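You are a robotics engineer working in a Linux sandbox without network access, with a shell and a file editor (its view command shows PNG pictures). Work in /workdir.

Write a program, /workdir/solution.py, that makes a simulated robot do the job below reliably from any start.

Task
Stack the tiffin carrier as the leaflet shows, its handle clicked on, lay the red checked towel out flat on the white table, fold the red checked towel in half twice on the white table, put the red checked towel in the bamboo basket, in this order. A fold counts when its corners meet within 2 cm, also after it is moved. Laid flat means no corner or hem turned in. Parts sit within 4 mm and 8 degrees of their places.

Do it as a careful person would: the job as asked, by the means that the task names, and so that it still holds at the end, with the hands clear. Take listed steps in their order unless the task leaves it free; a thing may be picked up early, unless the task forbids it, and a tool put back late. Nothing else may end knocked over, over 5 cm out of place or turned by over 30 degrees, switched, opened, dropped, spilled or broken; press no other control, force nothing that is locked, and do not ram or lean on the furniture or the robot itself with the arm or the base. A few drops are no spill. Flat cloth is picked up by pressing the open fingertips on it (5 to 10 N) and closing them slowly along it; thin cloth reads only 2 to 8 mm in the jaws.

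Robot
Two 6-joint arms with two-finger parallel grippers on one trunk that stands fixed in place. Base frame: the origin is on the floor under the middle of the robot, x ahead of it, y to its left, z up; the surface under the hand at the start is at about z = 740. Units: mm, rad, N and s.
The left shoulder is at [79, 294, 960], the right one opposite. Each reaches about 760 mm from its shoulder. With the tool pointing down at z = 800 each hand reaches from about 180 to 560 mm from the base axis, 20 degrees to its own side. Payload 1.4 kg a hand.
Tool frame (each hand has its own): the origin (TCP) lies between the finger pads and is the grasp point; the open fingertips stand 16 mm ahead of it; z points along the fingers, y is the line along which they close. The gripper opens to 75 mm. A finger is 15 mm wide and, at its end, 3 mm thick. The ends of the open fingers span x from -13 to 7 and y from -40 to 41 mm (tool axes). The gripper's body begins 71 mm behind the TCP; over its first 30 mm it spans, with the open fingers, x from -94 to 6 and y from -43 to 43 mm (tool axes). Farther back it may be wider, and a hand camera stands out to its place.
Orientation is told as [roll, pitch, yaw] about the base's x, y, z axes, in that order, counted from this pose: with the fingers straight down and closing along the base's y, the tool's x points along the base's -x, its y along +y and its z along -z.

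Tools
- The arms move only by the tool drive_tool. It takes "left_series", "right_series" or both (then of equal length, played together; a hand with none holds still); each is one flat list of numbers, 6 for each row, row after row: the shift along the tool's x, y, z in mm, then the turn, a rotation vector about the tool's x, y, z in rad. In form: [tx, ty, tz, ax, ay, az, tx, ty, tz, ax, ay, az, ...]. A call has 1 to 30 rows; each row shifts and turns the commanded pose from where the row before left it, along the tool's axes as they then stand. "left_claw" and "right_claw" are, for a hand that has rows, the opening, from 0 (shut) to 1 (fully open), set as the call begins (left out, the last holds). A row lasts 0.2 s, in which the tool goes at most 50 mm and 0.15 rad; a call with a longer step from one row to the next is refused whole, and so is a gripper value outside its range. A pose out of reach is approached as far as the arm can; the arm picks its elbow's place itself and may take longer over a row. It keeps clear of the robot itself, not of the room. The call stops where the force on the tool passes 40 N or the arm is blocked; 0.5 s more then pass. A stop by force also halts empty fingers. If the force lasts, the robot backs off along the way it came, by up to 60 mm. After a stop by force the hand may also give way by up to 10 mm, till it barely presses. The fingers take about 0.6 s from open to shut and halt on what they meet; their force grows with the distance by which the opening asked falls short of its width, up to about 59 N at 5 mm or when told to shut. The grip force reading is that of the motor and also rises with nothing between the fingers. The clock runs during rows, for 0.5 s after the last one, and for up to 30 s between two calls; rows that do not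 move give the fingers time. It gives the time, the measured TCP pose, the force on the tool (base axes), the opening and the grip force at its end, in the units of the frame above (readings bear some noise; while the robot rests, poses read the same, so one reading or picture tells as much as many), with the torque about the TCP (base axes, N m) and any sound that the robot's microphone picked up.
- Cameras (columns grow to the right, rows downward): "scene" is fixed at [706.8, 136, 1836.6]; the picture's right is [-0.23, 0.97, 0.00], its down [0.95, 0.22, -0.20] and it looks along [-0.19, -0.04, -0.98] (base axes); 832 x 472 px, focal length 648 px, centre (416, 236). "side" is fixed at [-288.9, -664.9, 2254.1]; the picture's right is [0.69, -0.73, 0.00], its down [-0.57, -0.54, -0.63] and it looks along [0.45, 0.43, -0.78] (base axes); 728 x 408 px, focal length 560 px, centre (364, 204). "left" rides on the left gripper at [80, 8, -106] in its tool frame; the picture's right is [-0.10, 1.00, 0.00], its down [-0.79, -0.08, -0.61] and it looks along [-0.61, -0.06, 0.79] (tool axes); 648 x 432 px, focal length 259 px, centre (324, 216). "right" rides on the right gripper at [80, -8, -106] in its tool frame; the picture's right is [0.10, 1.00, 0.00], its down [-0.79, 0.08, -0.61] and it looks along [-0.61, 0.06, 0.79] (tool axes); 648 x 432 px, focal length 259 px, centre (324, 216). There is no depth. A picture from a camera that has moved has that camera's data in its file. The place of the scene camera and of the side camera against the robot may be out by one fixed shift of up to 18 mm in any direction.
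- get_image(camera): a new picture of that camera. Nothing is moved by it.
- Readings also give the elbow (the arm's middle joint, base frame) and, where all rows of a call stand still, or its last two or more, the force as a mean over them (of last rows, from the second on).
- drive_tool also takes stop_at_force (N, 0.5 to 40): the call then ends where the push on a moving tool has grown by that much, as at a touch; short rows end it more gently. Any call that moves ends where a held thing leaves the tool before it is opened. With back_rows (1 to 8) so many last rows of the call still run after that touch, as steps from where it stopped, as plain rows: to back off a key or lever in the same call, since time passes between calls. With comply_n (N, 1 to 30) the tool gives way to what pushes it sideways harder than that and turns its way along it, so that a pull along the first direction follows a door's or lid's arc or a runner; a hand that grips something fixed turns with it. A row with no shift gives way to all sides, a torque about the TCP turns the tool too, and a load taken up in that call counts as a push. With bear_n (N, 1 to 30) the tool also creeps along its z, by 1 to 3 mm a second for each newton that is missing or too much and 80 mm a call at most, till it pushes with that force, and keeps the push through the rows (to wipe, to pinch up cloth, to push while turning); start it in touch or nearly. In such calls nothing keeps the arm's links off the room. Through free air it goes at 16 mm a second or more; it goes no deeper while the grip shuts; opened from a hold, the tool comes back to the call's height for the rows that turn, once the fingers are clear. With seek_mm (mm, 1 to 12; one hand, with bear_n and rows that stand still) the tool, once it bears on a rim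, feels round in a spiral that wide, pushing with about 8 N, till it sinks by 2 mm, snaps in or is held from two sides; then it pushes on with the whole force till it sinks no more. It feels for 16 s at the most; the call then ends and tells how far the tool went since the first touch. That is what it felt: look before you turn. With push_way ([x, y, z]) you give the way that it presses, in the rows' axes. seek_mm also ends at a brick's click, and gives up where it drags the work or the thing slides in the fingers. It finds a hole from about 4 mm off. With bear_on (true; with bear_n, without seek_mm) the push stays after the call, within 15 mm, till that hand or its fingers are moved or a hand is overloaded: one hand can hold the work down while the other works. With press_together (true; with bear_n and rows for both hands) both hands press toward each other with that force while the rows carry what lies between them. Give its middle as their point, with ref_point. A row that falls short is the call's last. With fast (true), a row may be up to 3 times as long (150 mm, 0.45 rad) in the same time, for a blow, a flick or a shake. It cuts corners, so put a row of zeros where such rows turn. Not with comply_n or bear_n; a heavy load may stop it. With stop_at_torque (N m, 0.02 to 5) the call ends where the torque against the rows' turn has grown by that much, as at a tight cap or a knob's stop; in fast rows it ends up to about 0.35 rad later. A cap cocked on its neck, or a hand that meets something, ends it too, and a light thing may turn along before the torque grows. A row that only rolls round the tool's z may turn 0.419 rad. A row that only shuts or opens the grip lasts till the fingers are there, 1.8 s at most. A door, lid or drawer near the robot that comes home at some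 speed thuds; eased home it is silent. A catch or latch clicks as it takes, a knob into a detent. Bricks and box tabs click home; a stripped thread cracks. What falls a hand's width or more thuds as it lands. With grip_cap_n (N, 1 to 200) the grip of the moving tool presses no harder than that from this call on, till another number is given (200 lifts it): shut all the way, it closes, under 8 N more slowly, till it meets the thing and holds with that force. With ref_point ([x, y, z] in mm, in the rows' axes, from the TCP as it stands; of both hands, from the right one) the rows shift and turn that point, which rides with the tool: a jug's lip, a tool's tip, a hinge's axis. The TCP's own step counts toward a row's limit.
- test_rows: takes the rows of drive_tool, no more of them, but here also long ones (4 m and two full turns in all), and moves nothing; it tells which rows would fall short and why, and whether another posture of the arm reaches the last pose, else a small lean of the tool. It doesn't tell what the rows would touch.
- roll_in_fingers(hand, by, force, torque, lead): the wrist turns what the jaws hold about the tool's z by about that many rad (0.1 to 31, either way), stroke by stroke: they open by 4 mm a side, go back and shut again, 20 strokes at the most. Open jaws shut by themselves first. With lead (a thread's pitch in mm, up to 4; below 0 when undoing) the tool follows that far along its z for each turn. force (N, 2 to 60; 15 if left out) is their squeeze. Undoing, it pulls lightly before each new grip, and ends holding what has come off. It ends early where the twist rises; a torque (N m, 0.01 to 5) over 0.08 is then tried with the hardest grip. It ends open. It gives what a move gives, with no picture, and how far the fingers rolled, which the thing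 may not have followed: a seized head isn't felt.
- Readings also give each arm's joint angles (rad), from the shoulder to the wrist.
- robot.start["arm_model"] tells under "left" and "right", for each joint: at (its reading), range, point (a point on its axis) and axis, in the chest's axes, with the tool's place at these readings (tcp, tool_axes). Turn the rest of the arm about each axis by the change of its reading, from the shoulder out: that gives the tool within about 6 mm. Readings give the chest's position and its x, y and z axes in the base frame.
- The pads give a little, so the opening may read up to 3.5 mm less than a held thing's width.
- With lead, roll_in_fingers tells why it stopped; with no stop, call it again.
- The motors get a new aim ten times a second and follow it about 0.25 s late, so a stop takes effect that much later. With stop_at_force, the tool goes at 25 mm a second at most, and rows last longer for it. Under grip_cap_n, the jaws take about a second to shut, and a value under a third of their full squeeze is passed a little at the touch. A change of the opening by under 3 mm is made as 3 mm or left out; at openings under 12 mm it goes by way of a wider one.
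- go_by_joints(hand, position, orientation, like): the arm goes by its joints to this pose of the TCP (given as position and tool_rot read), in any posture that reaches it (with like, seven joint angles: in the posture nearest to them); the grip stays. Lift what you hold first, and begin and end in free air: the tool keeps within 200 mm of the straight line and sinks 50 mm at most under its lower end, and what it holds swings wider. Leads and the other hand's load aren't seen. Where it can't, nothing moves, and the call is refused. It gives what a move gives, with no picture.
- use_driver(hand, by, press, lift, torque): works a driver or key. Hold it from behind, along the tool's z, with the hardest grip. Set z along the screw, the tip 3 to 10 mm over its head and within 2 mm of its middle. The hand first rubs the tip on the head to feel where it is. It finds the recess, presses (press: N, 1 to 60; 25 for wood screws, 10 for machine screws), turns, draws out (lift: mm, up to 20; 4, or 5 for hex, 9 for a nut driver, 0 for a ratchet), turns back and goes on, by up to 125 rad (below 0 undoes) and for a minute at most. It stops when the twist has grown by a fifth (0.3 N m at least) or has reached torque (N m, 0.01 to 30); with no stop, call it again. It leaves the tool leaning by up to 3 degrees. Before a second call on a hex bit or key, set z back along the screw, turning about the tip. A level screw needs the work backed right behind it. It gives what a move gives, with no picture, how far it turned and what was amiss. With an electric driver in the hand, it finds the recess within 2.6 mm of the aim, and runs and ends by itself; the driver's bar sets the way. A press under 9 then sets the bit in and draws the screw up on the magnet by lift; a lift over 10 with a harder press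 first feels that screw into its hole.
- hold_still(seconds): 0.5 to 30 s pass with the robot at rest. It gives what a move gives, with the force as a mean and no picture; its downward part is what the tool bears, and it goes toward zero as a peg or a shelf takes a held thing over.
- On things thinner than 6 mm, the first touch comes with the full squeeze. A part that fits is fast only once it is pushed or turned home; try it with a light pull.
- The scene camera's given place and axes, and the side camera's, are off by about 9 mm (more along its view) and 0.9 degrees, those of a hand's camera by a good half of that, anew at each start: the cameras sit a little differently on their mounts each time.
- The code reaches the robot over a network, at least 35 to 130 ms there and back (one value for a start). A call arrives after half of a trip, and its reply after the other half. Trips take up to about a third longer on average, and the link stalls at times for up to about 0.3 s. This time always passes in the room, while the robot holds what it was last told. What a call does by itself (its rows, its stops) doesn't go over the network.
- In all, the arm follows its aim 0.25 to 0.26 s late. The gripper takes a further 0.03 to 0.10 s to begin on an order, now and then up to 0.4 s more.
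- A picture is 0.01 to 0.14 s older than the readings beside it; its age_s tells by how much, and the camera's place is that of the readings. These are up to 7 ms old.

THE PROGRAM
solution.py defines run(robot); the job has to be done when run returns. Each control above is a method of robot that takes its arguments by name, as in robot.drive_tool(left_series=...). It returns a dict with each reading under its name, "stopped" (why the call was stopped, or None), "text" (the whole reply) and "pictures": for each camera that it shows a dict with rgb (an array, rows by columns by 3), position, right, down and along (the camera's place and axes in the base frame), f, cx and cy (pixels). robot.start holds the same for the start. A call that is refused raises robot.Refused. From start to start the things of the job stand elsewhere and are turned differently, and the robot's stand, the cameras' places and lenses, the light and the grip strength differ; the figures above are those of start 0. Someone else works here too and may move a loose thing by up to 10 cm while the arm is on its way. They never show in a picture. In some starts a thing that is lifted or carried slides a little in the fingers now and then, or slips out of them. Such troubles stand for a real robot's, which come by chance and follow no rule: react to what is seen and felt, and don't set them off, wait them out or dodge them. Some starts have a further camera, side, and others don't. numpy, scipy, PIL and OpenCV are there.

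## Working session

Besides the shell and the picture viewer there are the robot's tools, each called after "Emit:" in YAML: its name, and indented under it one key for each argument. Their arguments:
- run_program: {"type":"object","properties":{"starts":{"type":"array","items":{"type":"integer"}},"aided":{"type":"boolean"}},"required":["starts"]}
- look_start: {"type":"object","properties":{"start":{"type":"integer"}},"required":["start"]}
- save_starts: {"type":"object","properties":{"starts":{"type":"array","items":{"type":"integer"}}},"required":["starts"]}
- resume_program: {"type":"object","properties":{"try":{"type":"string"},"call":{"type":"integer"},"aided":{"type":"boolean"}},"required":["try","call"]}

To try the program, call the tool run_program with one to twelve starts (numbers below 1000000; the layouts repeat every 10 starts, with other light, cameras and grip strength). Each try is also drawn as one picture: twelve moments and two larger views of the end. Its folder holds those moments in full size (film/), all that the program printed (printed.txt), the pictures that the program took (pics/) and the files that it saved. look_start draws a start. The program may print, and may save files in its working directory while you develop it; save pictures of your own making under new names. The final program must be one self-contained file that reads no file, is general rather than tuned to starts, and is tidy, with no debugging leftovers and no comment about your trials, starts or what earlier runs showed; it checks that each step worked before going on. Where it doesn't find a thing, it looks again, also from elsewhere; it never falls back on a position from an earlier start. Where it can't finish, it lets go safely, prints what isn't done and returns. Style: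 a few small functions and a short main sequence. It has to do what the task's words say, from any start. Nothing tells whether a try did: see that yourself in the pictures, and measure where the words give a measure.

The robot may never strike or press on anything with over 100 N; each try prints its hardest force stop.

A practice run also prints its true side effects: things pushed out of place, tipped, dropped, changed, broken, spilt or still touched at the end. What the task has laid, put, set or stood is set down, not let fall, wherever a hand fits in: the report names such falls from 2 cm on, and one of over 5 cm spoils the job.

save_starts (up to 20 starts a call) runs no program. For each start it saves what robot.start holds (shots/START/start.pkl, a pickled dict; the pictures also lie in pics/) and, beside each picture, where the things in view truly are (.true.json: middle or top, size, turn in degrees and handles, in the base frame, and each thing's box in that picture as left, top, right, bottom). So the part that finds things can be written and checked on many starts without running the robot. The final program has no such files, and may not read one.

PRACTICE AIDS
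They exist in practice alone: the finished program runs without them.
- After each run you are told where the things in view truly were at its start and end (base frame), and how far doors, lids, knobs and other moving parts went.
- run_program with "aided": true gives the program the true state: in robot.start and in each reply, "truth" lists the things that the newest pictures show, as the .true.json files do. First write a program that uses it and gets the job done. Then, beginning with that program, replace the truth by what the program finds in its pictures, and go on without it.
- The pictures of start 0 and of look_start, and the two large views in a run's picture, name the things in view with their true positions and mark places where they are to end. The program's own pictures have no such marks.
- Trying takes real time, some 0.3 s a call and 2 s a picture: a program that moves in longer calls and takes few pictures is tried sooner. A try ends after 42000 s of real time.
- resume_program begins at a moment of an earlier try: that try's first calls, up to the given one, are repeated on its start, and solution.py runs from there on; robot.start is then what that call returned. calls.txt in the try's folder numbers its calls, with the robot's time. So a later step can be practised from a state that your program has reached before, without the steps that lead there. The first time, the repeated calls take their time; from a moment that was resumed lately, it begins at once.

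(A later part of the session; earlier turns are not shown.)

```bash
cd /workdir; cat src/60_tiffin.py src/90_main.py; cat dev/resume.py dev/x8.py dev/debug.py dev/build.sh
```

```text
# ---------------------------------------------------------------- what stands where

class Scene:
    """What is known of the things on the table."""

    def __init__(self, rig):
        self.rig = rig
        self.sightings, self.fingertips = [], []
        self.loose = [Tier(name, FRAME_FLOOR + level * TIER_PITCH) for level, name in enumerate(TIERS)]
        self.loose += [Lid("lid", FRAME_FLOOR + 3 * TIER_PITCH), Handle("handle", ROD_HEIGHT + 8.5)]
        self.mounted, self.frame, self.edge, self.towel = [], None, None, None

    @property
    def stacked(self):
        return min(len(self.mounted), len(TIERS))

    def obstacles(self, without=None):
        points = [apply(part.pose, part.body) for part in self.loose + self.mounted if part is not without and part.pose is not None]
        points.append(apply(self.frame, [(x, 0, z) for x in (-ROD_OFFSET, ROD_OFFSET) for z in np.linspace(0, ROD_HEIGHT, 13)]))
        return np.vstack(points)

    def around(self, arm):
        """The obstacles for an arm, with the other hand among them."""
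        other = self.rig.arms[arm is self.rig.left]
        hand = [point for box in other.boxes for point in itertools.product(*np.linspace(*box, 3).T)]
        return np.vstack([self.obstacles(), apply(other.pose, hand + [TIP])])

    def spot(self, depth, aside):
        """A place in the free part of the table, from the near edge and from the middle of that part."""
        return apply(self.edge, [depth, np.clip(self.frame[1, 3] - 320, -115, -30) + aside, 0])[:2]

    def rims(self, view):
        """The rims of the loose tiers in a view, as the calibration takes them."""
        view.tiers = find_tiers(view)
        return [((part.name, self.round), TABLE + RIM_HEIGHT, view.tiers[part.name]) for part in self.loose if part.name in view.tiers]

    @property
    def round(self):
        return len(self.fingertips)

    def free_places(self, part):
        places = apply(self.edge, grid(np.arange(100, 221, 30), np.arange(-60, 141, 40), 0).reshape(-1, 3))[:, :2]
        room = norm(places[:, None] - self.obstacles(part)[:, :2], axis=-1).min(1)
        order = (norm(places - [420, 80], axis=1) - 2 * np.minimum(room, 170)).argsort()
        return places[order][room[order] > 80][:3]


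# Postures to look from: x, y, lean, spin and roll.
LOOKOUTS = {"right": ((400, -190, 0, 0, 0), (400, -110, 0, 1.0, -0.3), (430, -90, 0, -1.2, 0.3),
                      (300, -130, 0, 0.5, 0.3), (480, -120, 0.35, 0.2, 0)),
            "left": ((360, 300, 0, 0, 0), (420, 330, 0, -1.2, 0.3), (400, 120, 0, -0.6, 0), (500, 130, 0.4, 0, 0),
                     (410, 160, 0, 1.7, -0.35), (300, 130, 0, 0.4, -0.3), (420, 140, 0, 0.4, 0.2))}


def look_around(arm):
    views = []
    for x, y, lean, spin, roll in LOOKOUTS[arm.name]:
        arm.run(arm.sweep(arm.pose, arm.easy((x, y, TABLE + 225 + 35 * arm.side), spin, roll, lean)), claw=75)
        views.append(arm.look())
    return views


def survey(scene):
    """Look over the table from several postures, calibrate both arms by it and find the carrier's parts."""
    left, right = scene.rig.arms
    park(left)
    rise(right, 180)
    from_right = look_around(right)
    park(right)
    from_left = look_around(left)
    scene.fingertips += [(views[-1], fingertip_pixels(views)) for views in (from_right, from_left)]
    views = from_right + from_left
    for _ in range(2):
        sightings = [(view, scene.rims(view)) for view in views]
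        calibrate(scene.rig.arms, scene.sightings + sightings, scene.fingertips[:2])
    scene.sightings += sightings
    for part in scene.loose:
        part.pose = part.find(views)
    scene.frame, _ = find_frame(from_left, scene.stacked, scene.loose)
    scene.edge = find_table_edge(views)
    for part in scene.mounted:
        part.pose = raised(scene.frame, part.seat)
    if scene.mounted and scene.loose and scene.loose[0].pose is not None:
        scene.loose.insert(0, scene.mounted.pop())      # the top part is to be checked again
    note('survey', scene.frame, *[part.pose for part in scene.loose])


def park(arm):
    rise(arm, 240)
    arm.run(arm.sweep(arm.pose, arm.easy((280, 400 * arm.side, TABLE + 260))))


# ---------------------------------------------------------------- taking and setting down parts

Plan = collections.namedtuple("Plan", "arm start grip goal")


def plan_move(scene, arm, part, grips, goals, approach):
    """The best way to take a part and bring it to one of the goals, or None.

    `approach` gives the tool's poses from its arrival near a goal to the goal itself.
    """
    def comfort(poses):
        leeway = min(map(arm.leeway, poses))
        gap = min(arm.clearance(pose, obstacles) for pose in poses) if leeway > 0.04 else 0
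        return min(leeway, 0.25) + min(gap, 18) / 60 + min(arm.leeway(poses[-1]), 0.6) / 10 if gap > 7 else -np.inf

    obstacles, options = scene.obstacles(part), []
    for grip in grips:
        starts = [(comfort(from_above(start, grip.pose)), start) for start in part.stances()]
        ends = [(comfort(approach(goal, grip.pose)), goal) for goal in goals]
        starts, ends = (sorted(found, key=lambda item: -item[0])[:2] for found in (starts, ends))
        options += [(min(a, b) + max(a, b) / 10 - grip.cost, start, grip, goal)
                    for (a, start), (b, goal) in itertools.product(starts, ends) if min(a, b) > 0]
    for _, start, grip, goal in sorted(options, key=lambda option: -option[0])[:8]:
        if in_frame(scene, start) or route(arm, from_above(start, grip.pose)[0], approach(goal, grip.pose)[0],
                                           obstacles, apply(inv(grip.pose), part.body)):
            return Plan(arm, start, grip, goal)
    return None


def from_above(pose, hold):
    return [raised(pose, 60) @ hold, pose @ hold]


def in_frame(scene, pose):
    return norm((pose - scene.frame)[:2, 3]) < 25


def check_hold(arm):
    """Look how the part sits in the hand. Gives the view, with the part blanked out."""
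    part, view = arm.held, arm.look()
    pose = part.in_hand(view, view.tool @ inv(arm.hold)) if arm.opening > 0.8 else None
    if pose is None:
        raise Trouble(f"the {part.name} is not in the hand as it should be")
    arm.hold = inv(pose) @ view.tool
    note('held', arm.hold)
    view.blank(apply(pose, part.body))
    return view


def take(scene, part, plan):
    arm, start, grip, _ = plan
    note('take', part.name, arm.name, grip.pose, start, plan.goal)
    travel(arm, raised(start, 60) @ grip.pose, scene.obstacles(), claw=grip.width + 20, within=3)
    view = arm.look()
    seen = part.confirm([view], start, 0 if isinstance(part, Handle) else 4)
    note('seen', seen)
    if seen is None or norm((seen - start)[:3, 3]) > 14:
        raise Trouble(f"the {part.name} is not where it was")
    scene.sightings.append((view, scene.rims(view)))
    part.pose = start = seen
    arm.move(raised(start, 22) @ grip.pose, pace=15, within=2.5)
    arm.move(start @ grip.pose, pace=10, within=1.5)
    arm.grip(0)
    arm.held, arm.hold = part, grip.pose @ step_pose(step_between(start @ grip.pose, arm.pose) * [1, 0, 1, 0, 1, 0])
    if not max(0.8, grip.width - 5) < arm.opening < grip.width + 4:
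        raise Trouble(f"the fingers did not close on the {part.name} properly")
    arm.move(raised(start, 60) @ grip.pose, pace=15, within=4)
    check_hold(arm)


def release(arm, way_out=30 * UP):
    arm.grip(min(arm.opening + 10, 75))
    arm.held = None
    arm.move(shift(way_out) @ arm.pose, pace=12, within=3)


def set_down(arm, pose, way_out=30 * UP):
    arm.move(raised(pose, 8) @ arm.hold, pace=15, within=2)
    arm.move(raised(pose, -6) @ arm.hold, pace=4)
    release(arm, way_out)


def find_again(scene, arm, part, pose):
    """Look at a part that has just been set down."""
    rise(arm, 110)
    views = []
    for spin in np.array([0.9, 0, -0.9]) * np.sign(arm.angles[5]):
        arm.run(arm.sweep(arm.pose, arm.easy(np.r_[pose[:2, 3], TABLE + 130], spin, least=0.1)))
        views.append(arm.look())
    part.pose = part.find(views)
    note('found again', part.pose)
    if part.pose is None:
        raise Trouble(f"the {part.name} is not where it was set down")


def bring_closer(scene, part):
    """Move a part, with either hand, to where the left hand can take it in comfort."""
    left = scene.rig.left
    centred = shift(-part.pose[:2, 3], -TABLE) @ part.pose
    yaw = bearing(-part.pose[:2, 2] if part.pose[2, 2] < 0.7 else part.pose[:2, 0])
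    goals = [standing(place, bearing(place - left.base[:2]) - yaw + extra) @ centred @ inv(part.pose) @ stance
             for place in scene.free_places(part) for extra in (-1, 0, 1) for stance in part.stances()]
    for arm in scene.rig.arms:
        plan = plan_move(scene, arm, part, part.grips(), goals, from_above)
        if plan:
            if arm is not left:
                park(left)
            take(scene, part, plan)
            travel(arm, raised(plan.goal, 60) @ arm.hold, scene.obstacles(part))
            set_down(arm, plan.goal)
            find_again(scene, arm, part, plan.goal)
            if arm is not left:
                park(arm)
            return
    raise Trouble(f"the {part.name} is out of reach")


def stand_up(scene, handle):
    """Tip the lying handle onto its sockets; it rocks the last few degrees by itself."""
    arm = scene.rig.left
    tipped = shift(0, -7, 0) @ turn("x", 0.05) @ shift(0, 7, SOCKET_REACH)
    goals = [standing(place, yaw) @ tipped for place in scene.free_places(handle) for yaw in np.arange(24) * np.pi / 12]
    plan = plan_move(scene, arm, handle, handle.socket_grips(), goals, from_above)
    if not plan:
        return bring_closer(scene, handle)
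    take(scene, handle, plan)
    travel(arm, raised(plan.goal, 60) @ arm.hold, scene.obstacles(handle))
    check_hold(arm)
    set_down(arm, plan.goal, 28 * plan.goal[:3, 1] + 10 * UP)
    return find_again(scene, arm, handle, plan.goal)


# ---------------------------------------------------------------- building up the carrier

# Offsets to try when a part's first guide catches on its rod: along the line of the rods, across it, and turned.
NUDGES = ((0, 0, 0), (-2.5, 0, 0), (-1.5, 2, 0.02), (-1.5, -2, -0.02), (2, 0, 0), (0, 3, 0), (0, -3, 0), (-2, 3, 0.05), (-2, -3, -0.05))


def over_frame(arm, seat, hold, part):
    """The tool's poses beside the frame, where the camera sees it, above the rods, and on the way down."""
    over = raised(seat, ROD_HEIGHT + 16 - part.seat - part.body[:, 2].min()) @ hold
    aside = (seat - over)[:2, 3] if isinstance(part, Tier) else over[:2, 1] * np.sign(over[0, 1] - over[1, 1])
    beside = shift(115 * unit(aside), 0) @ over
    return [arm.eased(beside), arm.eased(over), raised(over, -10 - 30 * isinstance(part, Tier)), raised(seat, 25) @ hold, seat @ hold]


def check_frame(scene, view):
    """Make sure that the frame has not been moved."""
    if scene.mounted:
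        top = scene.mounted[-1]
        seen = top.confirm([view], top.pose)
        note('frame', top.pose, seen)
        there = seen is not None and norm((seen - top.pose)[:3, 3]) < 5
    else:
        _, score = best_pose(lambda poses: frame_score([view], poses, 0), scene.frame, (4, 4, 0, 0, 0, 0), count=7)
        _, best = find_frame([view], 0, scene.loose)
        note('frame', score, best)
        there = score > 0.7 * best
    if not there:
        raise Trouble("the frame is not where it was")


def thread(arm, part, seat):
    """Lower a part until both of its guides are on the rods. Gives the seat as it proved to be."""
    entry, caught = ROD_HEIGHT - part.guides[0, 2] - part.seat, 0
    for x, y, yaw in NUDGES:
        aim = seat @ shift(x * caught, y, 0) @ turn("z", yaw * caught)
        check_hold(arm)
        arm.move(arm.eased(raised(aim, entry + 6) @ arm.hold), pace=20, within=0.7)
        arm.move(raised(aim, entry - 18) @ arm.hold, pace=4)
        check_hold(arm)
        depths = TABLE + ROD_HEIGHT - apply(arm.pose @ inv(arm.hold), part.guides)[:, 2]
        note('depths', depths)
        if depths.min() > 5:
            return aim
        caught = caught or np.sign(depths[1] - depths[0])
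        arm.move(raised(arm.pose, 24), pace=8)
    raise Trouble(f"the {part.name} does not go onto the rods")


def lower_onto_seat(arm, part, seat):
    for x, y in ((0, 0), (0, 0), (2, 0), (-2, 0), (0, 2), (0, -2)):
        aim = seat @ shift(x, y, 0)
        arm.move(raised(aim, 14) @ arm.hold, pace=10, within=2)
        arm.move(raised(aim, 5) @ arm.hold, pace=4, within=1)
        arm.move(raised(aim, -6) @ arm.hold, pace=4)
        if isinstance(part, Tier):
            check_hold(arm)
        heights = (apply(inv(seat) @ arm.pose @ inv(arm.hold), part.body) - part.body)[:, 2]
        note('seat', inv(seat) @ arm.pose @ inv(arm.hold))
        if heights.mean() < 2.2 and heights.max() < 5:
            return


def click_on(arm, seat):
    for force in (6, 14, 22, 30):
        arm.press(force)
        if "snap" in arm.rig.heard or (arm.pose @ inv(arm.hold) - seat)[2, 3] < -5:
            break
    arm.press(1)
    if "snap" not in arm.rig.heard:
        raise Trouble("the handle has not clicked on")


def plan_mount(scene, part):
    arm = scene.rig.left
    seats = [raised(scene.frame, part.seat) @ turn("z", yaw) for yaw in part.yaws]
    return plan_move(scene, arm, part, part.grips(), seats, lambda seat, hold: over_frame(arm, seat, hold, part))


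def put_on(scene, part):
    arm = scene.rig.left
    for _ in range(3):
        if isinstance(part, Handle) and not part.upright:
            stand_up(scene, part)
    plan = plan_mount(scene, part)
    if not plan:
        bring_closer(scene, part)
        plan = plan_mount(scene, part)
    if not plan:
        raise Trouble(f"there is no way to put the {part.name} on")
    take(scene, part, plan)
    seat = plan.goal
    if not in_frame(scene, plan.start):
        travel(arm, over_frame(arm, seat, arm.hold, part)[0], scene.obstacles(part))
        check_frame(scene, check_hold(arm))
        arm.move(over_frame(arm, seat, arm.hold, part)[1], pace=25, within=3)
    if not isinstance(part, Lid):
        seat = thread(arm, part, seat)
    if isinstance(part, Handle):
        click_on(arm, seat)
    else:
        lower_onto_seat(arm, part, seat)
    release(arm)
    part.pose = seat


def is_seated(scene, part):
    """Look at the carrier from three sides: is the part in its place, and where is the frame now?"""
    arm, views = scene.rig.left, []
    seat = raised(scene.frame, part.seat)
    away = bearing(seat[:3, 3] - arm.base)
    across = np.clip(wrapped(bearing(seat[:2, 1]) - away, np.pi), -0.9, 0.9)
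    rise(arm, 240)
    for spin in across + np.array([0.9, 0, -0.9]) * np.sign(arm.angles[5] - across):
        point = apply(standing(seat[:2, 3], away + spin), [-15, 0, 250])
        arm.run(arm.sweep(arm.pose, arm.easy(point, spin)), claw=75)
        views.append(arm.look())
    part.pose = part.fit(views, seat, seat, np.array([6, 6, 6, 0.1, 0.1, 0.1]))
    if part.pose is None:
        raise Trouble(f"the {part.name} is not in sight")
    count = scene.stacked + isinstance(part, Tier)
    if isinstance(part, Tier):
        scene.frame, _ = frame_near(views, count, standing(part.pose[:2, 3], bearing(seat[:2, 0])), 0.35)
    else:
        scene.frame, _ = frame_near(views, count, scene.frame, 0.1)
    error = inv(raised(scene.frame, part.seat)) @ part.pose
    note('inspect', scene.frame, error)
    if isinstance(part, Handle):
        return "snap" in scene.rig.heard and norm(error[:3, 3]) < 7
    return norm(error[:2, 3]) < 3.5 and abs(apply(error, part.body) - part.body)[:, 2].max() < 3.5


def stack_carrier(scene):
    """Put the parts on in their order, each one again if it does not sit well."""
    while scene.loose:
        part = scene.loose[0]
        for _ in range(4):
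            if (part.pose is None or in_frame(scene, part.pose)) and is_seated(scene, part):
                break
            put_on(scene, part)
        else:
            raise Trouble(f"the {part.name} does not sit in its place")
        scene.mounted.append(scene.loose.pop(0))


# ---------------------------------------------------------------- the job

def let_go(scene, arm):
    """Put back what the hand holds, open it and lift it clear."""
    part = arm.held
    try:
        if part and arm.opening > 0.8 and (arm.pose @ inv(arm.hold))[2, 3] > part.pose[2, 3] + 5:
            if in_frame(scene, arm.pose @ inv(arm.hold)):
                rise(arm, ROD_HEIGHT + 10 + arm.hold[2, 3] - part.body[:, 2].min())
            travel(arm, raised(part.pose, 60) @ arm.hold, scene.obstacles(part))
            set_down(arm, part.pose)
    except Trouble:
        lowest = apply(arm.pose @ inv(arm.hold), part.body)[:, 2].min()
        arm.move(raised(arm.pose, TABLE - lowest), pace=10, stop_at_force=16)
    if arm.held or arm.opening < 10:
        release(arm, np.zeros(3))
    rise(arm, 240)


def persist(scene, step, *arguments, tries=5):
    """Do a step; after a mishap, let go, look over the table anew and try again."""
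    for remaining in reversed(range(tries)):
        try:
            return step(scene, *arguments)
        except (Trouble, scene.rig.robot.Refused) as trouble:
            note('TROUBLE', trouble)
            for arm in scene.rig.arms:
                let_go(scene, arm)
            if not remaining:
                raise
            survey(scene)


def run(robot):
    scene = Scene(Rig(robot))
    survey(scene)
    persist(scene, stack_carrier, tries=6)
    keep_state(scene)  # DEBUG


def resumed(robot):
    import glob, pickle
    import os; S = [pickle.load(open(f, 'rb')) for f in glob.glob('/workdir/runs/*_%s/state*.pkl' % os.getcwd().split('_')[-1])]
    S = min(S, key=lambda s: norm(np.subtract(s['pos'], robot.start['left_position'])) + norm(np.subtract(s.get('rpos', robot.start['right_position']), robot.start['right_position'])) + 0.01 * ('rpos' not in s))
    robot.start['pictures'] = {h: dict(position=[0, 0, 0]) for h in ('left', 'right')}
    scene = Scene(Rig(robot))
    for arm, f, m in zip(scene.rig.arms, S['faults'], S['mounts']): arm.faults, arm.mount = f, m
    scene.frame, scene.edge = S['frame'], S['edge']
    scene.mounted, scene.loose = scene.loose, []
    for part in scene.mounted: part.pose = raised(scene.frame, part.seat)
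    robot.truth = {**S['truth'], **robot.truth}; robot.n = globals().get('CALL', S['n'])
    for k, v in S.get('extra', {}).items(): setattr(scene, k, v)
    scene.gauge = scene.frame[:2, 3] - S['truth']['tiffin frame']['centre'][:2] if S['truth'] else 0
    note('resumed', S['n'], scene.frame, scene.edge, scene.gauge)
    return scene
def snap(scene, cams=('scene',)):
    r = scene.rig.robot
    for c in cams:
        p = r.get_image(camera=c)['pictures'][c]['rgb']; cv2.imwrite('s%03d_%s.png' % (r.n, c), np.asarray(p)[..., ::-1]); note('snap', r.n)
def true_corners(scene):
    return np.array(scene.rig.robot.truth['red checked towel']['own_corners'])[:, :2] + scene.gauge
def tip(pose): return apply(pose, TIP)
def run(robot):
    scene = resumed(robot); left, right = scene.rig.arms
    if scene.towel is None: scene.towel = np.array([scene.edge[0, 3] + 180, -280])
    corners = lay_flat(scene)
    note('FLAT', *[s.place for s in corners])
    first_fold(scene, corners)
    park(left); see_towel(scene, right, scene.spot(90, 0)); keep_state(scene)


# ==== development only ====
import pickle as _pk, time as _time, traceback as _tb, os as _os, re as _re
np.set_printoptions(precision=1, suppress=True, linewidth=200)
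def _fmt(x):
    if isinstance(x, np.ndarray) and x.shape == (4, 4):
        R = x[:3, :3] if x[2, 2] > 0 else x[:3, :3] @ DOWN[:3, :3]
        return '<%.1f %.1f %.1f | y%.1f p%.1f r%.1f>' % (*x[:3, 3], *Rotation.from_matrix(R).as_euler('ZYX', degrees=True))
    if isinstance(x, (float, np.floating)): return '%.2f' % x
    if isinstance(x, np.ndarray): return str(np.round(x, 1).tolist()).replace(' ', '')
    if isinstance(x, (list, tuple)): return '(' + ' '.join(map(_fmt, x)) + ')'
    return str(x)
def note(*a):
    with open('log.txt', 'a') as f: print(*map(_fmt, a), file=f)
class _Spy:
    def __init__(s, robot):
        s.r = robot; s.start = robot.start; s.Refused = robot.Refused; s.n = 0; s.seen = {}; s.truth = {}; s.tell(robot.start)
    def tell(s, r):
        for t in r.get('truth', []):
            s.truth[t['name']] = t
            if not _re.search('tier|tiffin|towel|basket', t['name']): continue
            d = (t.get('centre'), t.get('yaw'), t.get('tilt')) if 'own_corners' not in t else (np.array(t['own_corners']).astype(int).tolist(), t['lies_open'], t['top_z'])
            if d[0] and s.seen.get(t['name']) != d: s.seen[t['name']] = d; note('      TRUE', t['name'], str(d).replace('.0', '').replace(' ', ''))
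    def get_image(s, **k):
        r = s.r.get_image(**k); s.n += 1; s.last = r; s.tell(r); return r
    def drive_tool(s, **k):
        r = s.r.drive_tool(**k); s.n += 1
        for h in ('left', 'right'):
            if h + '_series' in k:
                _rig.readings = r; a = getattr(_rig, h); a.follow()
                note('   .', s.n, h[0], 't%.0f' % r['clock'], 'n%d' % (len(k[h + '_series']) // 6), a.pose @ shift(TIP), 'F', np.array(r[h + '_contact_force']), 'op', r[h + '_opening'], *[f'{a}={b}' for a, b in k.items() if 'series' not in a and 'claw' not in a])
        extra = {a: b for a, b in r.items() if b and not _re.match(r'(left|right)_|chest|clock|text|pictures|truth|stops so far|.*joints allow', a)}
        if extra: note('   !!', s.n, str(extra)[:330])
        s.tell(r); return r
    def __getattr__(s, a):
        s.n += 1; return getattr(s.r, a)
_init = Rig.__init__
def _init2(self, robot):
    global _rig
    _rig = self; _init(self, robot)
Rig.__init__ = _init2
_look = Arm.look
def _look2(self):
    v = _look(self); r = self.rig.robot; v.n = r.n; _os.makedirs('v', exist_ok=True)
    P = dict(r.last['pictures'][self.name]); P['rgb'] = cv2.imencode('.png', P['rgb'])[1]
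    _pk.dump((self.name, P, self.opening, self.play, self.faults, dict(r.truth, mount=self.mount)), open('v/%03d.pkl' % r.n, 'wb')); note('   look', r.n, self.name); return v
Arm.look = _look2
_cal = calibrate
def calibrate(arms, *a):
    t = _time.time(); _cal(arms, *a)
    for arm in arms: note('   cal', arm.name, np.degrees(arm.faults[:6]), arm.faults[10:13], arm.faults[16:19], '%.1fs' % (_time.time() - t), ''.join(str(len(d)) for v, d in a[0] if v.arm is arm))
_run = run
def run(robot):
    t = _time.time()
    try: _run(_Spy(robot))
    except Exception: note(_tb.format_exc()); print(_tb.format_exc()[-200:])
    note('real', _time.time() - t)
def keep_state(scene):
    r = scene.rig.robot; note('STATE', r.n)
    _pk.dump(dict(faults=[a.faults for a in scene.rig.arms], mounts=[a.mount for a in scene.rig.arms], frame=scene.frame, edge=scene.edge, n=r.n, truth=r.truth, pos=scene.rig.readings['left_position'], rpos=scene.rig.readings['right_position'], extra={k: getattr(scene, k) for k in ('towel', 'basket') if hasattr(scene, k)}), open('state%d.pkl' % r.n, 'wb'))
#!/bin/bash
# build.sh [extra dev files placed before debug.py]
cd /workdir; cat src/*.py "$@" dev/debug.py > solution.py; python3 -m py_compile solution.py; rm -rf __pycache__
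```

```bash
cd /workdir; cat src/30_view.py; cat dev/tops.py dev/tl.sh dev/lg.sh dev/sh2.py dev/lib.py
```

```text
# ---------------------------------------------------------------- pictures

class View:
    """A picture from a hand's camera, placed by the arm's present calibration."""

    def __init__(self, arm, picture, opening, play):
        self.arm, self.opening, self.tiers = arm, opening, {}
        self.focal, self.middle = picture["f"], np.array([picture["cx"], picture["cy"]]) - 0.5
        read = shift(picture["position"])
        read[:3, :3] = np.c_[picture["right"], picture["down"], picture["along"]]
        self.angles = arm.joints(read @ inv(arm.mount)) + play
        self.torques = arm.weight_torques(self.angles + arm.faults[:6])
        self.place(arm.faults)
        self.rgb = np.asarray(picture["rgb"], np.float32)
        self.clear = self.beside_gripper()
        self.rgb = self.rgb / self.table_colour()
        self.shade = np.log(self.rgb[..., :2].mean(2) + 0.06)
        soft = cv2.GaussianBlur(self.shade, (0, 0), 0.7)
        self.slope = np.dstack([cv2.Sobel(soft, -1, 1, 0), cv2.Sobel(soft, -1, 0, 1)]) / 8 * self.clear[..., None]

    def place(self, faults):
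        self.tool = self.arm.true_pose(self.angles, self.torques, faults)
        self.camera = self.tool @ self.arm.mount @ step_pose(faults[10:16])
        self.eye = self.camera[:3, 3]

    def pixels(self, points):
        local = (points - self.eye) @ self.camera[:3, :3]
        return self.middle + self.focal * local[..., :2] / np.maximum(local[..., 2:], 1.0)

    def rays(self, pixels):
        slopes = (np.asarray(pixels, float) - self.middle) / self.focal
        return slopes @ self.camera[:3, :2].T + self.camera[:3, 2]

    def on_level(self, pixels, z):
        rays = self.rays(pixels)
        return self.eye + rays * (z - self.eye[2]) / np.minimum(rays[..., 2:], -1e-3)

    def sample(self, layer, points):
        """A layer of the picture at points in space; 0 where they are out of view."""
        where = np.clip(self.pixels(points), -9, 9999).astype(np.float32)
        count = where.size // 2
        values = cv2.remap(layer, np.resize(where, (count // 256 + 1, 256, 2)), None, cv2.INTER_LINEAR)
        return values.reshape(-1, *layer.shape[2:])[:count].reshape(where.shape[:-1] + layer.shape[2:])

    def sees(self, points):
        return self.sample(self.clear, points) > 0.99

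    def beside_gripper(self):
        """1 where the gripper does not cover the picture."""
        finger = np.array([[7, 0, 16], [7, 2, 16], [-13, 0, 2], [-13, 3, 2], [8, 16, -38],
                           [10, 0, -62], [10, 23, -62], [-60, 0, -72], [-60, 23, -72]])
        finger = finger + [0, self.opening / 2, 0]
        rack = list(itertools.product((8, -90), (-23, 23), (-59, -150)))
        rail = list(itertools.product((0, -90), (-48, 48), (-66, -150)))
        covered = np.zeros(self.rgb.shape[:2], np.uint8)
        for part in (finger, finger * [1, -1, 1], rack, rail):
            cv2.fillConvexPoly(covered, cv2.convexHull(self.pixels(apply(self.tool, part)).astype(np.int32)), 1)
        return 1 - cv2.dilate(covered, disk(9)).astype(np.float32)

    def blank(self, points):
        """Disregard the part of the picture that a held thing with these outer points covers."""
        cv2.fillConvexPoly(self.clear, cv2.convexHull(self.pixels(points).astype(np.int32)), 0)
        self.slope *= self.clear[..., None]

    def table_colour(self):
        points = grid(np.arange(340, 720, 6), np.arange(-600, 700, 6), TABLE)
        colours = self.sample(self.rgb, points)[self.sees(points)]
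        if len(colours) < 200:
            colours = self.rgb[self.clear > 0][::20]
        colours = colours[colours.sum(1) >= np.percentile(colours.sum(1), 30)] + 1
        tints = np.log(colours[:, [0, 2]] / colours[:, [1]])
        tint = np.median(tints, 0)
        for width in (0.1, 0.05, 0.03):
            weights = np.exp(-((tints - tint) ** 2).sum(1) / (2 * width ** 2)) + 1e-9
            tint = weights @ tints / weights.sum()
        return (weights @ colours / weights.sum()).astype(np.float32)

    def blobs(self, weights):
        """The outlines, where the gripper does not hide them, of the patches whose weighted colour exceeds 1."""
        mask = (cv2.GaussianBlur(self.rgb @ np.float32(weights), (0, 0), 0.7) > 1) & (self.clear > 0)
        free = cv2.erode(self.clear, disk(5), borderValue=0) > 0
        contours = cv2.findContours(mask.astype(np.uint8), cv2.RETR_EXTERNAL, cv2.CHAIN_APPROX_NONE)[0]
        outlines = [c[:, 0][free[c[:, 0, 1], c[:, 0, 0]]] for c in contours if len(c) > 30]
        return [outline.astype(float) for outline in outlines if len(outline) > 30]

    def edge_strength(self, points, tangents):
        """From 0 to 1, how clearly an edge runs along each tangent."""
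        along = unit(self.pixels(points + tangents) - self.pixels(points))
        slope = self.sample(self.slope, points)
        across = abs(slope[..., 0] * along[..., 1] - slope[..., 1] * along[..., 0])
        excess = np.maximum(across - 1.5 * abs((slope * along).sum(-1)), 0)
        return excess / (excess + 0.04)


def fingertip_pixels(views):
    """Where the open fingertips stand in the picture: the peaks of what is dark in every view."""
    view = views[0]
    shade = np.percentile([v.rgb.mean(2) for v in views], 70, axis=0)
    found = []
    for side in (-1, 1):
        tip = np.array([5.2, side * (view.opening / 2 + 2), 16])
        column, row = view.pixels(apply(view.tool, tip)).astype(int) - 30
        patch = shade[row:row + 90, column:column + 61]
        dark = patch < (np.percentile(patch, 8) + np.median(patch[:30])) / 2
        _, labels, stats, _ = cv2.connectedComponentsWithStats(dark.astype(np.uint8))
        rows, columns = np.nonzero(labels == 1 + stats[1:, cv2.CC_STAT_AREA].argmax())
        if rows.min() > 0:
            found.append((tip, np.array([column + columns[rows < rows.min() + 3].mean(), row + rows.min() - 0.5])))
    return found


# ---------------------------------------------------------------- tier rims, and calibration by them

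RIM_RADIUS, RIM_BEAD, RIM_HEIGHT = 53.0, 1.15, 49.5
TIERS = ("rice tier", "rendang tier", "green bean tier")


def rim_edge(view, rim, radii, count):
    """For each spoke and radius, how much a dark blue bead seems to end there."""
    spokes = circle(count)[:, None]
    inner, outer = (rim[..., None, None, :3, 3] + ((radii + d)[:, None] * spokes) @ rim[..., None, :3, :3].swapaxes(-1, -2)
                    for d in (-2.0, 2.0))
    colour = view.sample(view.rgb, inner)
    blue = (colour[..., 2] - colour[..., :2].max(-1)) / (colour.mean(-1) + 0.1)
    rise = view.sample(view.shade, outer) - view.sample(view.shade, inner)
    return np.clip(rise / 0.5, 0, 1) * np.clip(0.4 + 6 * blue, 0, 1) * view.sees(inner) * view.sees(outer)


def trace_rim(view, rim, slack=6.0):
    """Pixels on the outer edge of a rim that lies near the given pose."""
    radii, spokes = np.arange(40, 70, 0.25), circle(90)
    edge = cv2.GaussianBlur(rim_edge(view, rim, radii, 90).astype(np.float32), (9, 1), 0)
    x, y = spokes[:, :2].T
    waves = np.c_[np.ones(90), x, y, x * x - y * y, 2 * x * y]
    fit = np.full(90, RIM_RADIUS + RIM_BEAD)
    for width in (slack, 3.0, 2.0):
        best = (edge * np.exp(-0.5 * ((radii - fit[:, None]) / width) ** 2)).argmax(1)
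        good = edge[np.arange(90), best] > 0.25
        if good.sum() < 20:
            return np.zeros((0, 2))
        fit = waves @ least_squares(lambda w: np.r_[(waves @ w - radii[best])[good], w[3:] / 2],
                                    [fit.mean(), 0, 0, 0, 0], loss="cauchy").x
    light = np.exp(view.sample(view.shade, apply(rim, spokes[:, None] * radii[:, None])))
    slope = np.maximum(np.gradient(light, axis=1), 0) ** 2 * (abs(radii - fit[:, None]) < 2.5) + 1e-12
    exact = slope @ radii / slope.sum(1)
    good &= abs(radii[best] - fit) < 1.5
    return view.pixels(apply(rim, spokes * exact[:, None]))[good]


def rim_misfit(view, pixels, centre, normal=UP):
    """By how many pixels the sight lines miss grazing the bead of a rim."""
    rays = unit(view.rays(pixels))
    distance = (centre - view.eye) @ normal / (rays @ normal)
    spokes = unit(view.eye + distance[:, None] * rays - centre)
    outward = unit(np.cross(rays, np.cross(normal, spokes)))
    return (((view.eye - centre - RIM_RADIUS * spokes) * outward).sum(1) - RIM_BEAD) * view.focal / distance


def rim_centre(view, pixels, z):
    """The centre of the level rim through these pixels."""
    points = view.on_level(pixels, z)
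    centre = np.r_[np.linalg.lstsq(np.c_[2 * points[:, :2], np.ones(len(points))], (points[:, :2] ** 2).sum(1), rcond=None)[0][:2], z]
    misfit = rim_misfit(view, pixels, centre)
    change = np.array([rim_misfit(view, pixels, centre + d) - misfit for d in np.eye(3)[:2]]).T
    return centre - np.r_[np.linalg.lstsq(change, misfit, rcond=None)[0], 0]


def filling(view, centre):
    """Which tier has its rim here, by the colour of the food; None if it is no tier."""
    points = centre + (circle(24)[:, None] * np.arange(6, 34, 3)[:, None]).reshape(-1, 3) - 10 * UP
    colours = view.sample(view.rgb, points)[view.sees(points)]
    if len(colours) < 60:
        return None
    red, green, blue = np.median(colours, 0)
    if red > 1.25 * green and red < 0.85:
        return "rendang tier"
    if green > 1.6 * blue and green > 1.05 * red:
        return "green bean tier"
    if green > 0.55 and max(red, green, blue) < 1.12 * min(red, green, blue):
        return "rice tier"
    return None


def find_tiers(view):
    """The tiers that stand on the table in this view, each with the pixels of its rim."""
    points = grid(np.arange(200, 760, 2.0), np.arange(-320, 560, 2.0), TABLE + RIM_HEIGHT)
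    colour, shade = view.sample(view.rgb, points), view.sample(view.shade, points)
    seen = cv2.erode(view.sees(points).astype(np.uint8), disk(5))
    blue = (colour[..., 2] - colour[..., :2].max(-1)) / (colour.mean(-1) + 0.1)
    bead = np.clip((cv2.dilate(shade, disk(5)) - shade) / 0.5, 0, 1) * np.clip(8 * blue, 0, 1) * seen
    bead = cv2.dilate(bead.astype(np.float32), disk(3))
    reach = 2 * np.hypot(*np.mgrid[-30:31, -30:31])
    rings = [(abs(reach - radius) < 1).astype(np.float32) for radius in range(47, 58, 2)]
    votes = np.max([cv2.filter2D(bead, -1, ring / ring.sum()) for ring in rings], 0)
    found = {}
    for _ in range(5):
        _, best, _, (column, row) = cv2.minMaxLoc(votes)
        cv2.circle(votes, (column, row), 35, 0, -1)
        name = filling(view, points[row, column])
        if best > 0.25 and name and name not in found:
            pixels = trace_rim(view, shift(points[row, column]))
            if len(pixels) >= 40:
                found[name] = pixels
    return found


def calibrate(arms, sightings, fingertips):
    """Fit the arms' faults so that each rim has its true size and one place in all pictures.

    A sighting is a view with, for each rim in it, a name, its height and its pixels.
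    """
    def misfits(values):
        faults = dict(zip(arms, FAULTS + FAULT_SPREAD * values.reshape(len(arms), -1)))
        result, centres = [values], {}
        for view, rims in sightings:
            view.place(faults.get(view.arm, view.arm.faults))
            for name, height, pixels in rims:
                centre = rim_centre(view, pixels, height)
                result.append(softened(rim_misfit(view, pixels, centre)[:, None], 0.6) * 0.7)
                centres.setdefault(name, []).append(centre[:2])
        for places in centres.values():
            gaps = np.array([a - b for a, b in itertools.combinations(places, 2)]).reshape(-1, 2)
            result.append(softened(gaps, tolerance) * 2 / np.sqrt(len(places)))
        for view, tips in fingertips:
            view.place(faults.get(view.arm, view.arm.faults))
            result += [softened(np.array([view.pixels(apply(view.tool, tip)) - pixel]), 3.0) for tip, pixel in tips]
        return np.concatenate(result)

    values = np.concatenate([(arm.faults - FAULTS) / FAULT_SPREAD for arm in arms])
    for tolerance in (2.0,) if values.any() else (20.0, 2.0):
        values = least_squares(misfits, values, ftol=1e-3, max_nfev=12).x
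    for arm, scaled in zip(arms, values.reshape(len(arms), -1)):
        arm.faults = FAULTS + FAULT_SPREAD * scaled
    misfits(values)


def softened(vectors, scale):
    """Residuals shortened so that outliers count for little."""
    size = norm(vectors, axis=1, keepdims=True) / scale + 1e-6
    return (vectors * np.sqrt(np.log1p(size ** 2)) / size).ravel()


# tops.py run:start[:k1,k2] ... [cN] [pN]: all 'towel' looks of runs
from top import *
A=sys.argv[1:]; c=([int(a[1:]) for a in A if a[0]=='c'] or [4])[0]; p=([int(a[1:]) for a in A if a[0]=='p'] or [340])[0]; h=([int(a[1:]) for a in A if a[0]=='h'] or [250])[0]; ims=[]
for a in A:
    if not a[0].isdigit(): continue
    r,s,*k=a.split(':'); d=rundir(int(r),s); L=[l.split()[1] for l in open(d+'/log.txt') if l.startswith('towel')]
    if k: L=[L[int(i)] for i in k[0].split(',')]
    ims+=[topview([getview(d,int(n)) for n in l.split(',')],h,p/2/h)[0] for l in L]
mont(ims,'/workdir/my/a.png',min(c,len(ims)),1)
#!/bin/bash
# tl.sh run start [from-regex]: short towel log (last truth before each towel line)
sed -n "/${3:-resumed\|STATE}/,\$p" /workdir/runs/$(printf %03d $1)_*start$2/log.txt | awk '/TRUE red/{t=$0; next} /^ +(\.|look|TRUE|cal)/{next} /^STATE|^span/{next} /^ +(File|~|\^)/{next} /^towel|^FOLD|^END/{sub(/ *TRUE red checked towel/,"  T",t); print t} {print}' | sed 's/\.[0-9]\([],]\)/\1/g; s/ r-\?0.0//' | cut -c1-${W:-170} | head -c ${CAP:-4000}
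#!/bin/bash
# lg.sh run start from-regex to-regex [grep -E keep]   (output capped)
sed -n "/$3/,/$4/p" /workdir/runs/$(printf %03d $1)_*start$2/log.txt | grep -v "!! [0-9]* {'stops so far" | grep -E "${5:-.}" | sed 's/  */ /g; s/TRUE tiffin /T /; s/TRUE red checked/T/; s/TRUE /T /; s/ | / /g; s/ p-\?0.0 r-\?0.0//g; s/ 740.0//g; s/ left$//; s/ push_way=.*//' | cut -c1-${W:-150} | head -c ${CAP:-5000}
# sh2.py run start n1 n2-n3 [cN] [sF]: hand views and snaps
from lib import *
d=rundir(int(sys.argv[1]),sys.argv[2]); A=sys.argv[3:]
c=[int(a[1:]) for a in A if a[0]=='c'] or [3]; s=[float(a[1:]) for a in A if a[0]=='s'] or [.7]
S={int(os.path.basename(f)[1:].split('_')[0]):f for f in glob.glob(d+'/s[0-9]*.png')}
N=[]
for a in A:
    if a[0].isdigit(): N+=[n for n in sorted(looks(d)+list(S)) if int(a.split('-')[0])<=n<=int(a.split('-')[-1])]
mont([lab(cv2.resize(cv2.imread(S[n]),(648,368),interpolation=cv2.INTER_AREA) if n in S else getview(d,n).raw[:368].copy(),n) for n in N],'/workdir/my/a.png',c[0],s[0])
import glob,pickle,sys,time,json,os
os.environ['OPENBLAS_NUM_THREADS']='1'
for _f in sorted(glob.glob('/workdir/src/*.py')): exec(compile(open(_f).read(),_f,'exec'))
from mont import mont
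np.set_printoptions(precision=2,suppress=True,linewidth=170)
def bgr(x,g=150): return np.clip(x[...,::-1]*g,0,255).astype(np.uint8).copy()
def note(*a): pass
class FakeRig:
    def __init__(s):
        s.readings=pickle.load(open('/workdir/shots/0/start.pkl','rb')); s.left,s.right=s.arms=Arm(s,'left'),Arm(s,'right')
def rundir(r,s=None): return sorted(glob.glob(f'/workdir/runs/{r:03d}_*'+('' if s is None else f'start{s}')))[0]
def getview(d,n,faults=None):
    h,P,op,play,fl,truth=pickle.load(open(f'{d}/v/{n:03d}.pkl','rb')); P['rgb']=cv2.imdecode(P['rgb'],1)
    a=getattr(FakeRig(),h); a.mount=truth.pop('mount',a.mount); a.faults=fl if faults is None else faults[h]; v=View(a,P,op,play); v.truth=truth; v.n=n; v.raw=P['rgb'][...,::-1].copy(); return v
def looks(d): return sorted(int(os.path.basename(f)[:-4]) for f in glob.glob(d+'/v/*.pkl'))
def lab(im,t): cv2.putText(im,str(t),(4,18),0,.6,(0,255,255),2); return im
def dots(im,v,X,col=(0,255,255),k=1):
    for p in v.pixels(X).reshape(-1,2): cv2.circle(im,tuple(np.clip(np.round((p+.5)*k-.5),-99,9999).astype(int)),1,col,-1)
import re
def PP(t):
    x,y,z,a,b,c=map(float,re.findall(r'-?\d+\.\d+',t)[:6]); return shift(x,y,z)@turn('z',np.radians(a))@turn('y',np.radians(b))@turn('x',np.radians(c))
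def rigid(A,B):
    a,b=A.mean(0),B.mean(0); H=(A-a).T@(B-b); th=np.arctan2(H[0,1]-H[1,0],H[0,0]+H[1,1]); return shift(b,0)@turn('z',th)@shift(-a,0)
def surveyed(r,s):
    """calibrated survey views, gauge (mine->truth), truth"""
    d=rundir(r,s); f=f'/workdir/my/cal_{r}_{s}.pkl'; N=looks(d)[:11]
    if not os.path.exists(f):
        V=[getview(d,n) for n in N]; rig=FakeRig()
        for v in V: v.arm=getattr(rig,v.arm.name)
        tips=[(W[0],fingertip_pixels(W)) for W in (V[:5],V[5:])]
        for _ in range(2):
            S=[(v,find_tiers(v)) for v in V]; calibrate(rig.arms,S,tips)
        C=np.array([np.median([rim_centre(v,t[k],TABLE+RIM_HEIGHT) for v,t in S if k in t],0)[:2] for k in TIERS])
        pickle.dump(({a.name:a.faults for a in rig.arms},rigid(C,np.array([V[-1].truth[k]['centre'][:2] for k in TIERS]))),open(f,'wb'))
    F,G=pickle.load(open(f,'rb')); V=[getview(d,n,F) for n in N]
    return V,G,V[-1].truth
SETS=[(7,0),(8,1),(8,2),(8,3),(7,4),(8,5),(8,6),(8,7),(8,8),(8,9)]
def gauge_of(d):
    L=open(d+'/log.txt').read().split('\n'); lk=None
    for l in L:
        if l.startswith('   look'): lk=int(l.split()[1])
        if l.startswith('survey'): break
    sv=[PP(t) for t in re.findall('<.*?>',l)][:4]; v=getview(d,lk)
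    return rigid(np.array([p[:2,3] for p in sv]),np.array([v.truth[k]['centre'][:2] for k in ('tiffin frame',)+TIERS]))
def held_views(r,s):
    d=rundir(r,s); G=gauge_of(d); out=[]; k=-1; name=''; prev=None
    for l in open(d+'/log.txt'):
        if l.startswith('nominal'): k+=1; name=TIERS[k]; prev=PP(l)@DOWN
        if l.startswith('take'): name=l[5:].split(' left')[0].split(' right')[0]; prev=PP(l)@DOWN
        if l.startswith('   look'): n=int(l.split()[1])
        if l.startswith('held'):
            g=PP(l)@DOWN; v=getview(d,n); v.arm.held=Tier('a',0) if 'tier' in name else Lid('l',0); v.arm.hold=g
            v.torques=v.arm.weight_torques(v.angles+v.arm.faults[:6]); v.place(v.arm.faults); out.append((name,v,prev,g,G)); prev=g
    return out
def scene_of(r,s,name='state*.pkl'):
    S=pickle.load(open(sorted(glob.glob(rundir(r,s)+'/'+name))[-1],'rb')); scene=Scene(FakeRig())
    for arm,f,m in zip(scene.rig.arms,S['faults'],S['mounts']): arm.faults,arm.mount=f,m
    scene.frame,scene.edge=S['frame'],S['edge']; scene.mounted,scene.loose=scene.loose,[]
    for part in scene.mounted: part.pose=raised(scene.frame,part.seat)
    return scene
```

```bash
cd /workdir/dev; cat top.py; CAP=6000 W=150 ./tl.sh 24 29; python3 tops.py 24:29 c5 p300
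```

```text
# top.py run start n1,n2 n3 ... : top-down maps with outline and true corners
from lib import *
def topview(V,half=230,k=1.0,c=None):
    o=Outline(V); c=(o.points.min(0)+o.points.max(0))/2 if c is None else c
    P=grid(c[0]-np.arange(-half,half,1/k),c[1]-np.arange(-half,half,1/k),TABLE+2)
    im=bgr(np.dstack([table_map(V,lambda v:np.ascontiguousarray(v.rgb[...,i]),P)[0] for i in range(3)]),180)
    px=lambda p:tuple(np.round((half-(np.asarray(p)[:2]-c))[::-1]*k).astype(int))
    for p in o.points[::2]: cv2.circle(im,px(p),0,(0,160,0),-1)
    for i,p in enumerate(V[-1].truth.get('red checked towel',{}).get('own_corners',[])): cv2.putText(im,str(i),px(p),0,.5,(255,0,0),1); cv2.circle(im,px(p),2,(255,0,0),-1)
    for s in o.corners():
        for n in s.normals: cv2.line(im,px(s.place),px(s.place+12*n),(0,255,255),1)
        cv2.putText(im,'%.2f'%s.quality,px(s.place-14*s.normals.sum(0)+[0,14]),0,.45,(0,0,0),1)
    return lab(im,V[-1].n),o,px
if __name__=='__main__':
    d=rundir(int(sys.argv[1]),sys.argv[2])
    mont([topview([getview(d,int(n)) for n in a.split(',')])[0] for a in sys.argv[3:]],'/workdir/my/a.png',3,1)
resumed 411 <423.6 250.6 740.0 | y89.0 p0.0> <326.0 0.0 740.0 | y-0.0 p0.0 r0.0> [4,0]

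towel 414,416,418,420 ([394,100] 0.82) ([704,-230] 0.76) ([386,-225] 0.76) ([703,93] 0.30)
close 422 ([392,99] 0.88) ([386,-224] 0.75)
pinch right [386,-224] <409.4 -201.2 756.0 | y41.6 p0.0> [17,21] 2.40 430
close 433 ([383,84] 0.80) ([703,92] 0.71) ([557,-214] 0.02) ([430,-196] 0.00)
pinch left [383,84] <404.8 60.4 756.0 | y-22.2 p0.0> [22,12] 2.70 441
  T ([[434,93,745],[582,74,743],[569,-219,749],[434,-239,741]],0.69,768)
towel 454,456,458,460 ([413,101] 0.77) ([415,-238] 0.70) ([661,66] 0.05) ([641,-232] 0.00)
close 462 ([415,-237] 0.67) ([412,106] 0.00)
pinch right [415,-237] <435.3 -210.4 756.0 | y55.8 p0.0> [20,20] 2.10 470
close 473 ([395,75] 0.53) ([599,-242] 0.36) ([435,-240] 0.00)
pinch left [395,75] <416.0 50.5 756.0 | y-22.4 p0.0> [22,12] 2.10 480
  T ([[571,78,746],[386,73,741],[401,-263,743],[563,-197,745]],0.71,776)
towel 493,495,497 ([408,-258] 0.84) ([392,68] 0.79) ([625,-238] 0.00)
close 499 ([408,-258] 0.83) ([604,94] 0.05)
pinch right [408,-258] <428.5 -231.9 756.0 | y52.6 p0.0> [20,21] 2.40 506
close 509 ([387,58] 0.85) ([631,69] 0.05) ([415,-244] 0.00)
pinch left [387,58] <407.4 32.2 756.0 | y-25.0 p0.0> [24,13] 0.00 516
close 520 ([387,53] 0.84) ([627,72] 0.08) ([442,-220] 0.00)
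pinch left [387,53] <415.2 29.4 756.0 | y-25.5 p0.0> [25,19] 2.70 527
  T ([[351,87,741],[572,65,760],[567,-206,755],[436,-218,741]],0.76,770)
towel 540,542,544 ([358,88] 0.83) ([425,-233] 0.27) ([657,-192] 0.05) ([645,61] 0.00)
close 546 ([357,86] 0.82) ([650,50] 0.03)
pinch right [357,86] <373.5 69.7 756.0 | y138.4 p0.0> [21,18] 2.10 554
  T ([[495,-485,761],[465,-230,766],[455,-233,741],[498,-194,741]],0.31,780)
towel 560 ([435,-138] 0.01) ([506,-515] 0.00)
close 562 ([562,-195] 0.89) ([442,-139] 0.10)
pinch left [414,-180] <422.6 -184.7 756.2 | y-36.4 p-32.1> [15] 2.40 577
   !! 578 {'left hand out of reach, approached as far as the arm can': "row 18 (row 18: the arm can't take that pose from this posture; short by 18.0 
  T ([[619,-209,764],[452,12,744],[497,60,748],[510,32,744]],0.32,775)
towel 588 ([461,15] 0.81) ([595,-220] 0.00)
close 590 ([462,14] 0.80) ([609,-229] 0.00)
pinch left [462,14] <491.4 11.6 756.7 | y-6.8 p-13.8> [19,20] 2.10 597
  T ([[644,-218,747],[618,80,772],[336,50,742],[408,-173,743]],0.69,772)
towel 610,612,614,616 ([343,48] 0.84) ([412,-218] 0.45) ([656,-190] 0.05) ([653,105] 0.00)
close 618 ([342,48] 0.83) ([670,95] 0.00)
pinch right [342,48] <361.6 34.6 756.0 | y142.6 p0.0> [20,19] 2.10 626
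  T ([[367,-108,773],[498,-197,746],[495,-486,765],[547,-185,743]],0.38,781)
towel 632 ([480,-503] 0.00) ([378,-112] 0.00)
close 634 ([557,-179] 0.18) ([381,-108] 0.00)
pinch left [388,-142] <400.3 -140.3 756.7 | y-7.6 p-22.9> [13] 1.80 641
  T ([[696,89,746],[474,-150,743],[702,-345,780],[593,-107,741]],0.51,780)
towel 654 ([483,-147] 0.80) ([708,91] 0.00)
close 656 ([482,-150] 0.87)
pinch left [482,-150] <502.5 -140.0 755.3 | y-12.5 p-41.3> [15,23] 2.10 663
  T ([[330,46,741],[629,82,754],[641,-232,741],[412,-275,741]],0,771)
towel 676,678,680 ([339,45] 0.83) ([423,-272] 0.77) ([643,94] 0.19) ([652,-222] 0.00)
close 682 ([338,45] 0.80) ([648,81] 0.38)
pinch right [338,45] <356.4 31.0 756.0 | y142.8 p0.0> [20,18] 1.80 690
  T ([[495,-484,759],[496,-314,741],[388,-75,741],[502,-278,741]],0.27,785)
towel 696 ([415,-219] 0.00) ([506,-514] 0.00) ([532,-261] 0.00) ([394,-78] 0.00)
close 698 ([503,-157] 0.00) ([512,-525] 0.00)
pinch left [421,-136] <432.4 -129.0 756.5 | y-4.5 p-27.5> [15] 4.50 705
  T ([[682,-314,774],[509,-63,759],[668,116,743],[540,-101,750]],0.38,774)
towel 717 ([673,114] 0.00) ([527,-66] 0.00)
close 719 ([525,-70] 0.00)
pinch left [528,-66] <549.9 -73.3 755.8 | y-20.8 p-36.7> [20,20] 0.00 727
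close 731 ([518,-63] 0.61) ([727,105] 0.02) ([745,-386] 0.00)
pinch left [523,-59] <548.9 -68.5 755.8 | y-20.5 p-36.7> [24,23] 3.60 738
  T ([[629,-207,745],[595,82,781],[392,145,745],[594,48,758]],0.37,781)
towel 751,753 ([627,-209] 0.00) ([637,135] 0.00) ([401,144] 0.00)
close 755 ([625,-208] 0.00) ([642,163] 0.00)
pinch right [627,-208] <617.6 -177.7 756.5 | y-30.9 p-27.5> [26,14] 0.60 762
close 766 ([637,-199] 0.00) ([648,165] 0.00)
pinch right [628,-199] <617.0 -165.2 756.5 | y-24.0 p-27.5> [30,16] 2.40 773
Traceback (most recent call last):
<run_path>.Trouble: the towel is not in sight

real 2187.57
```

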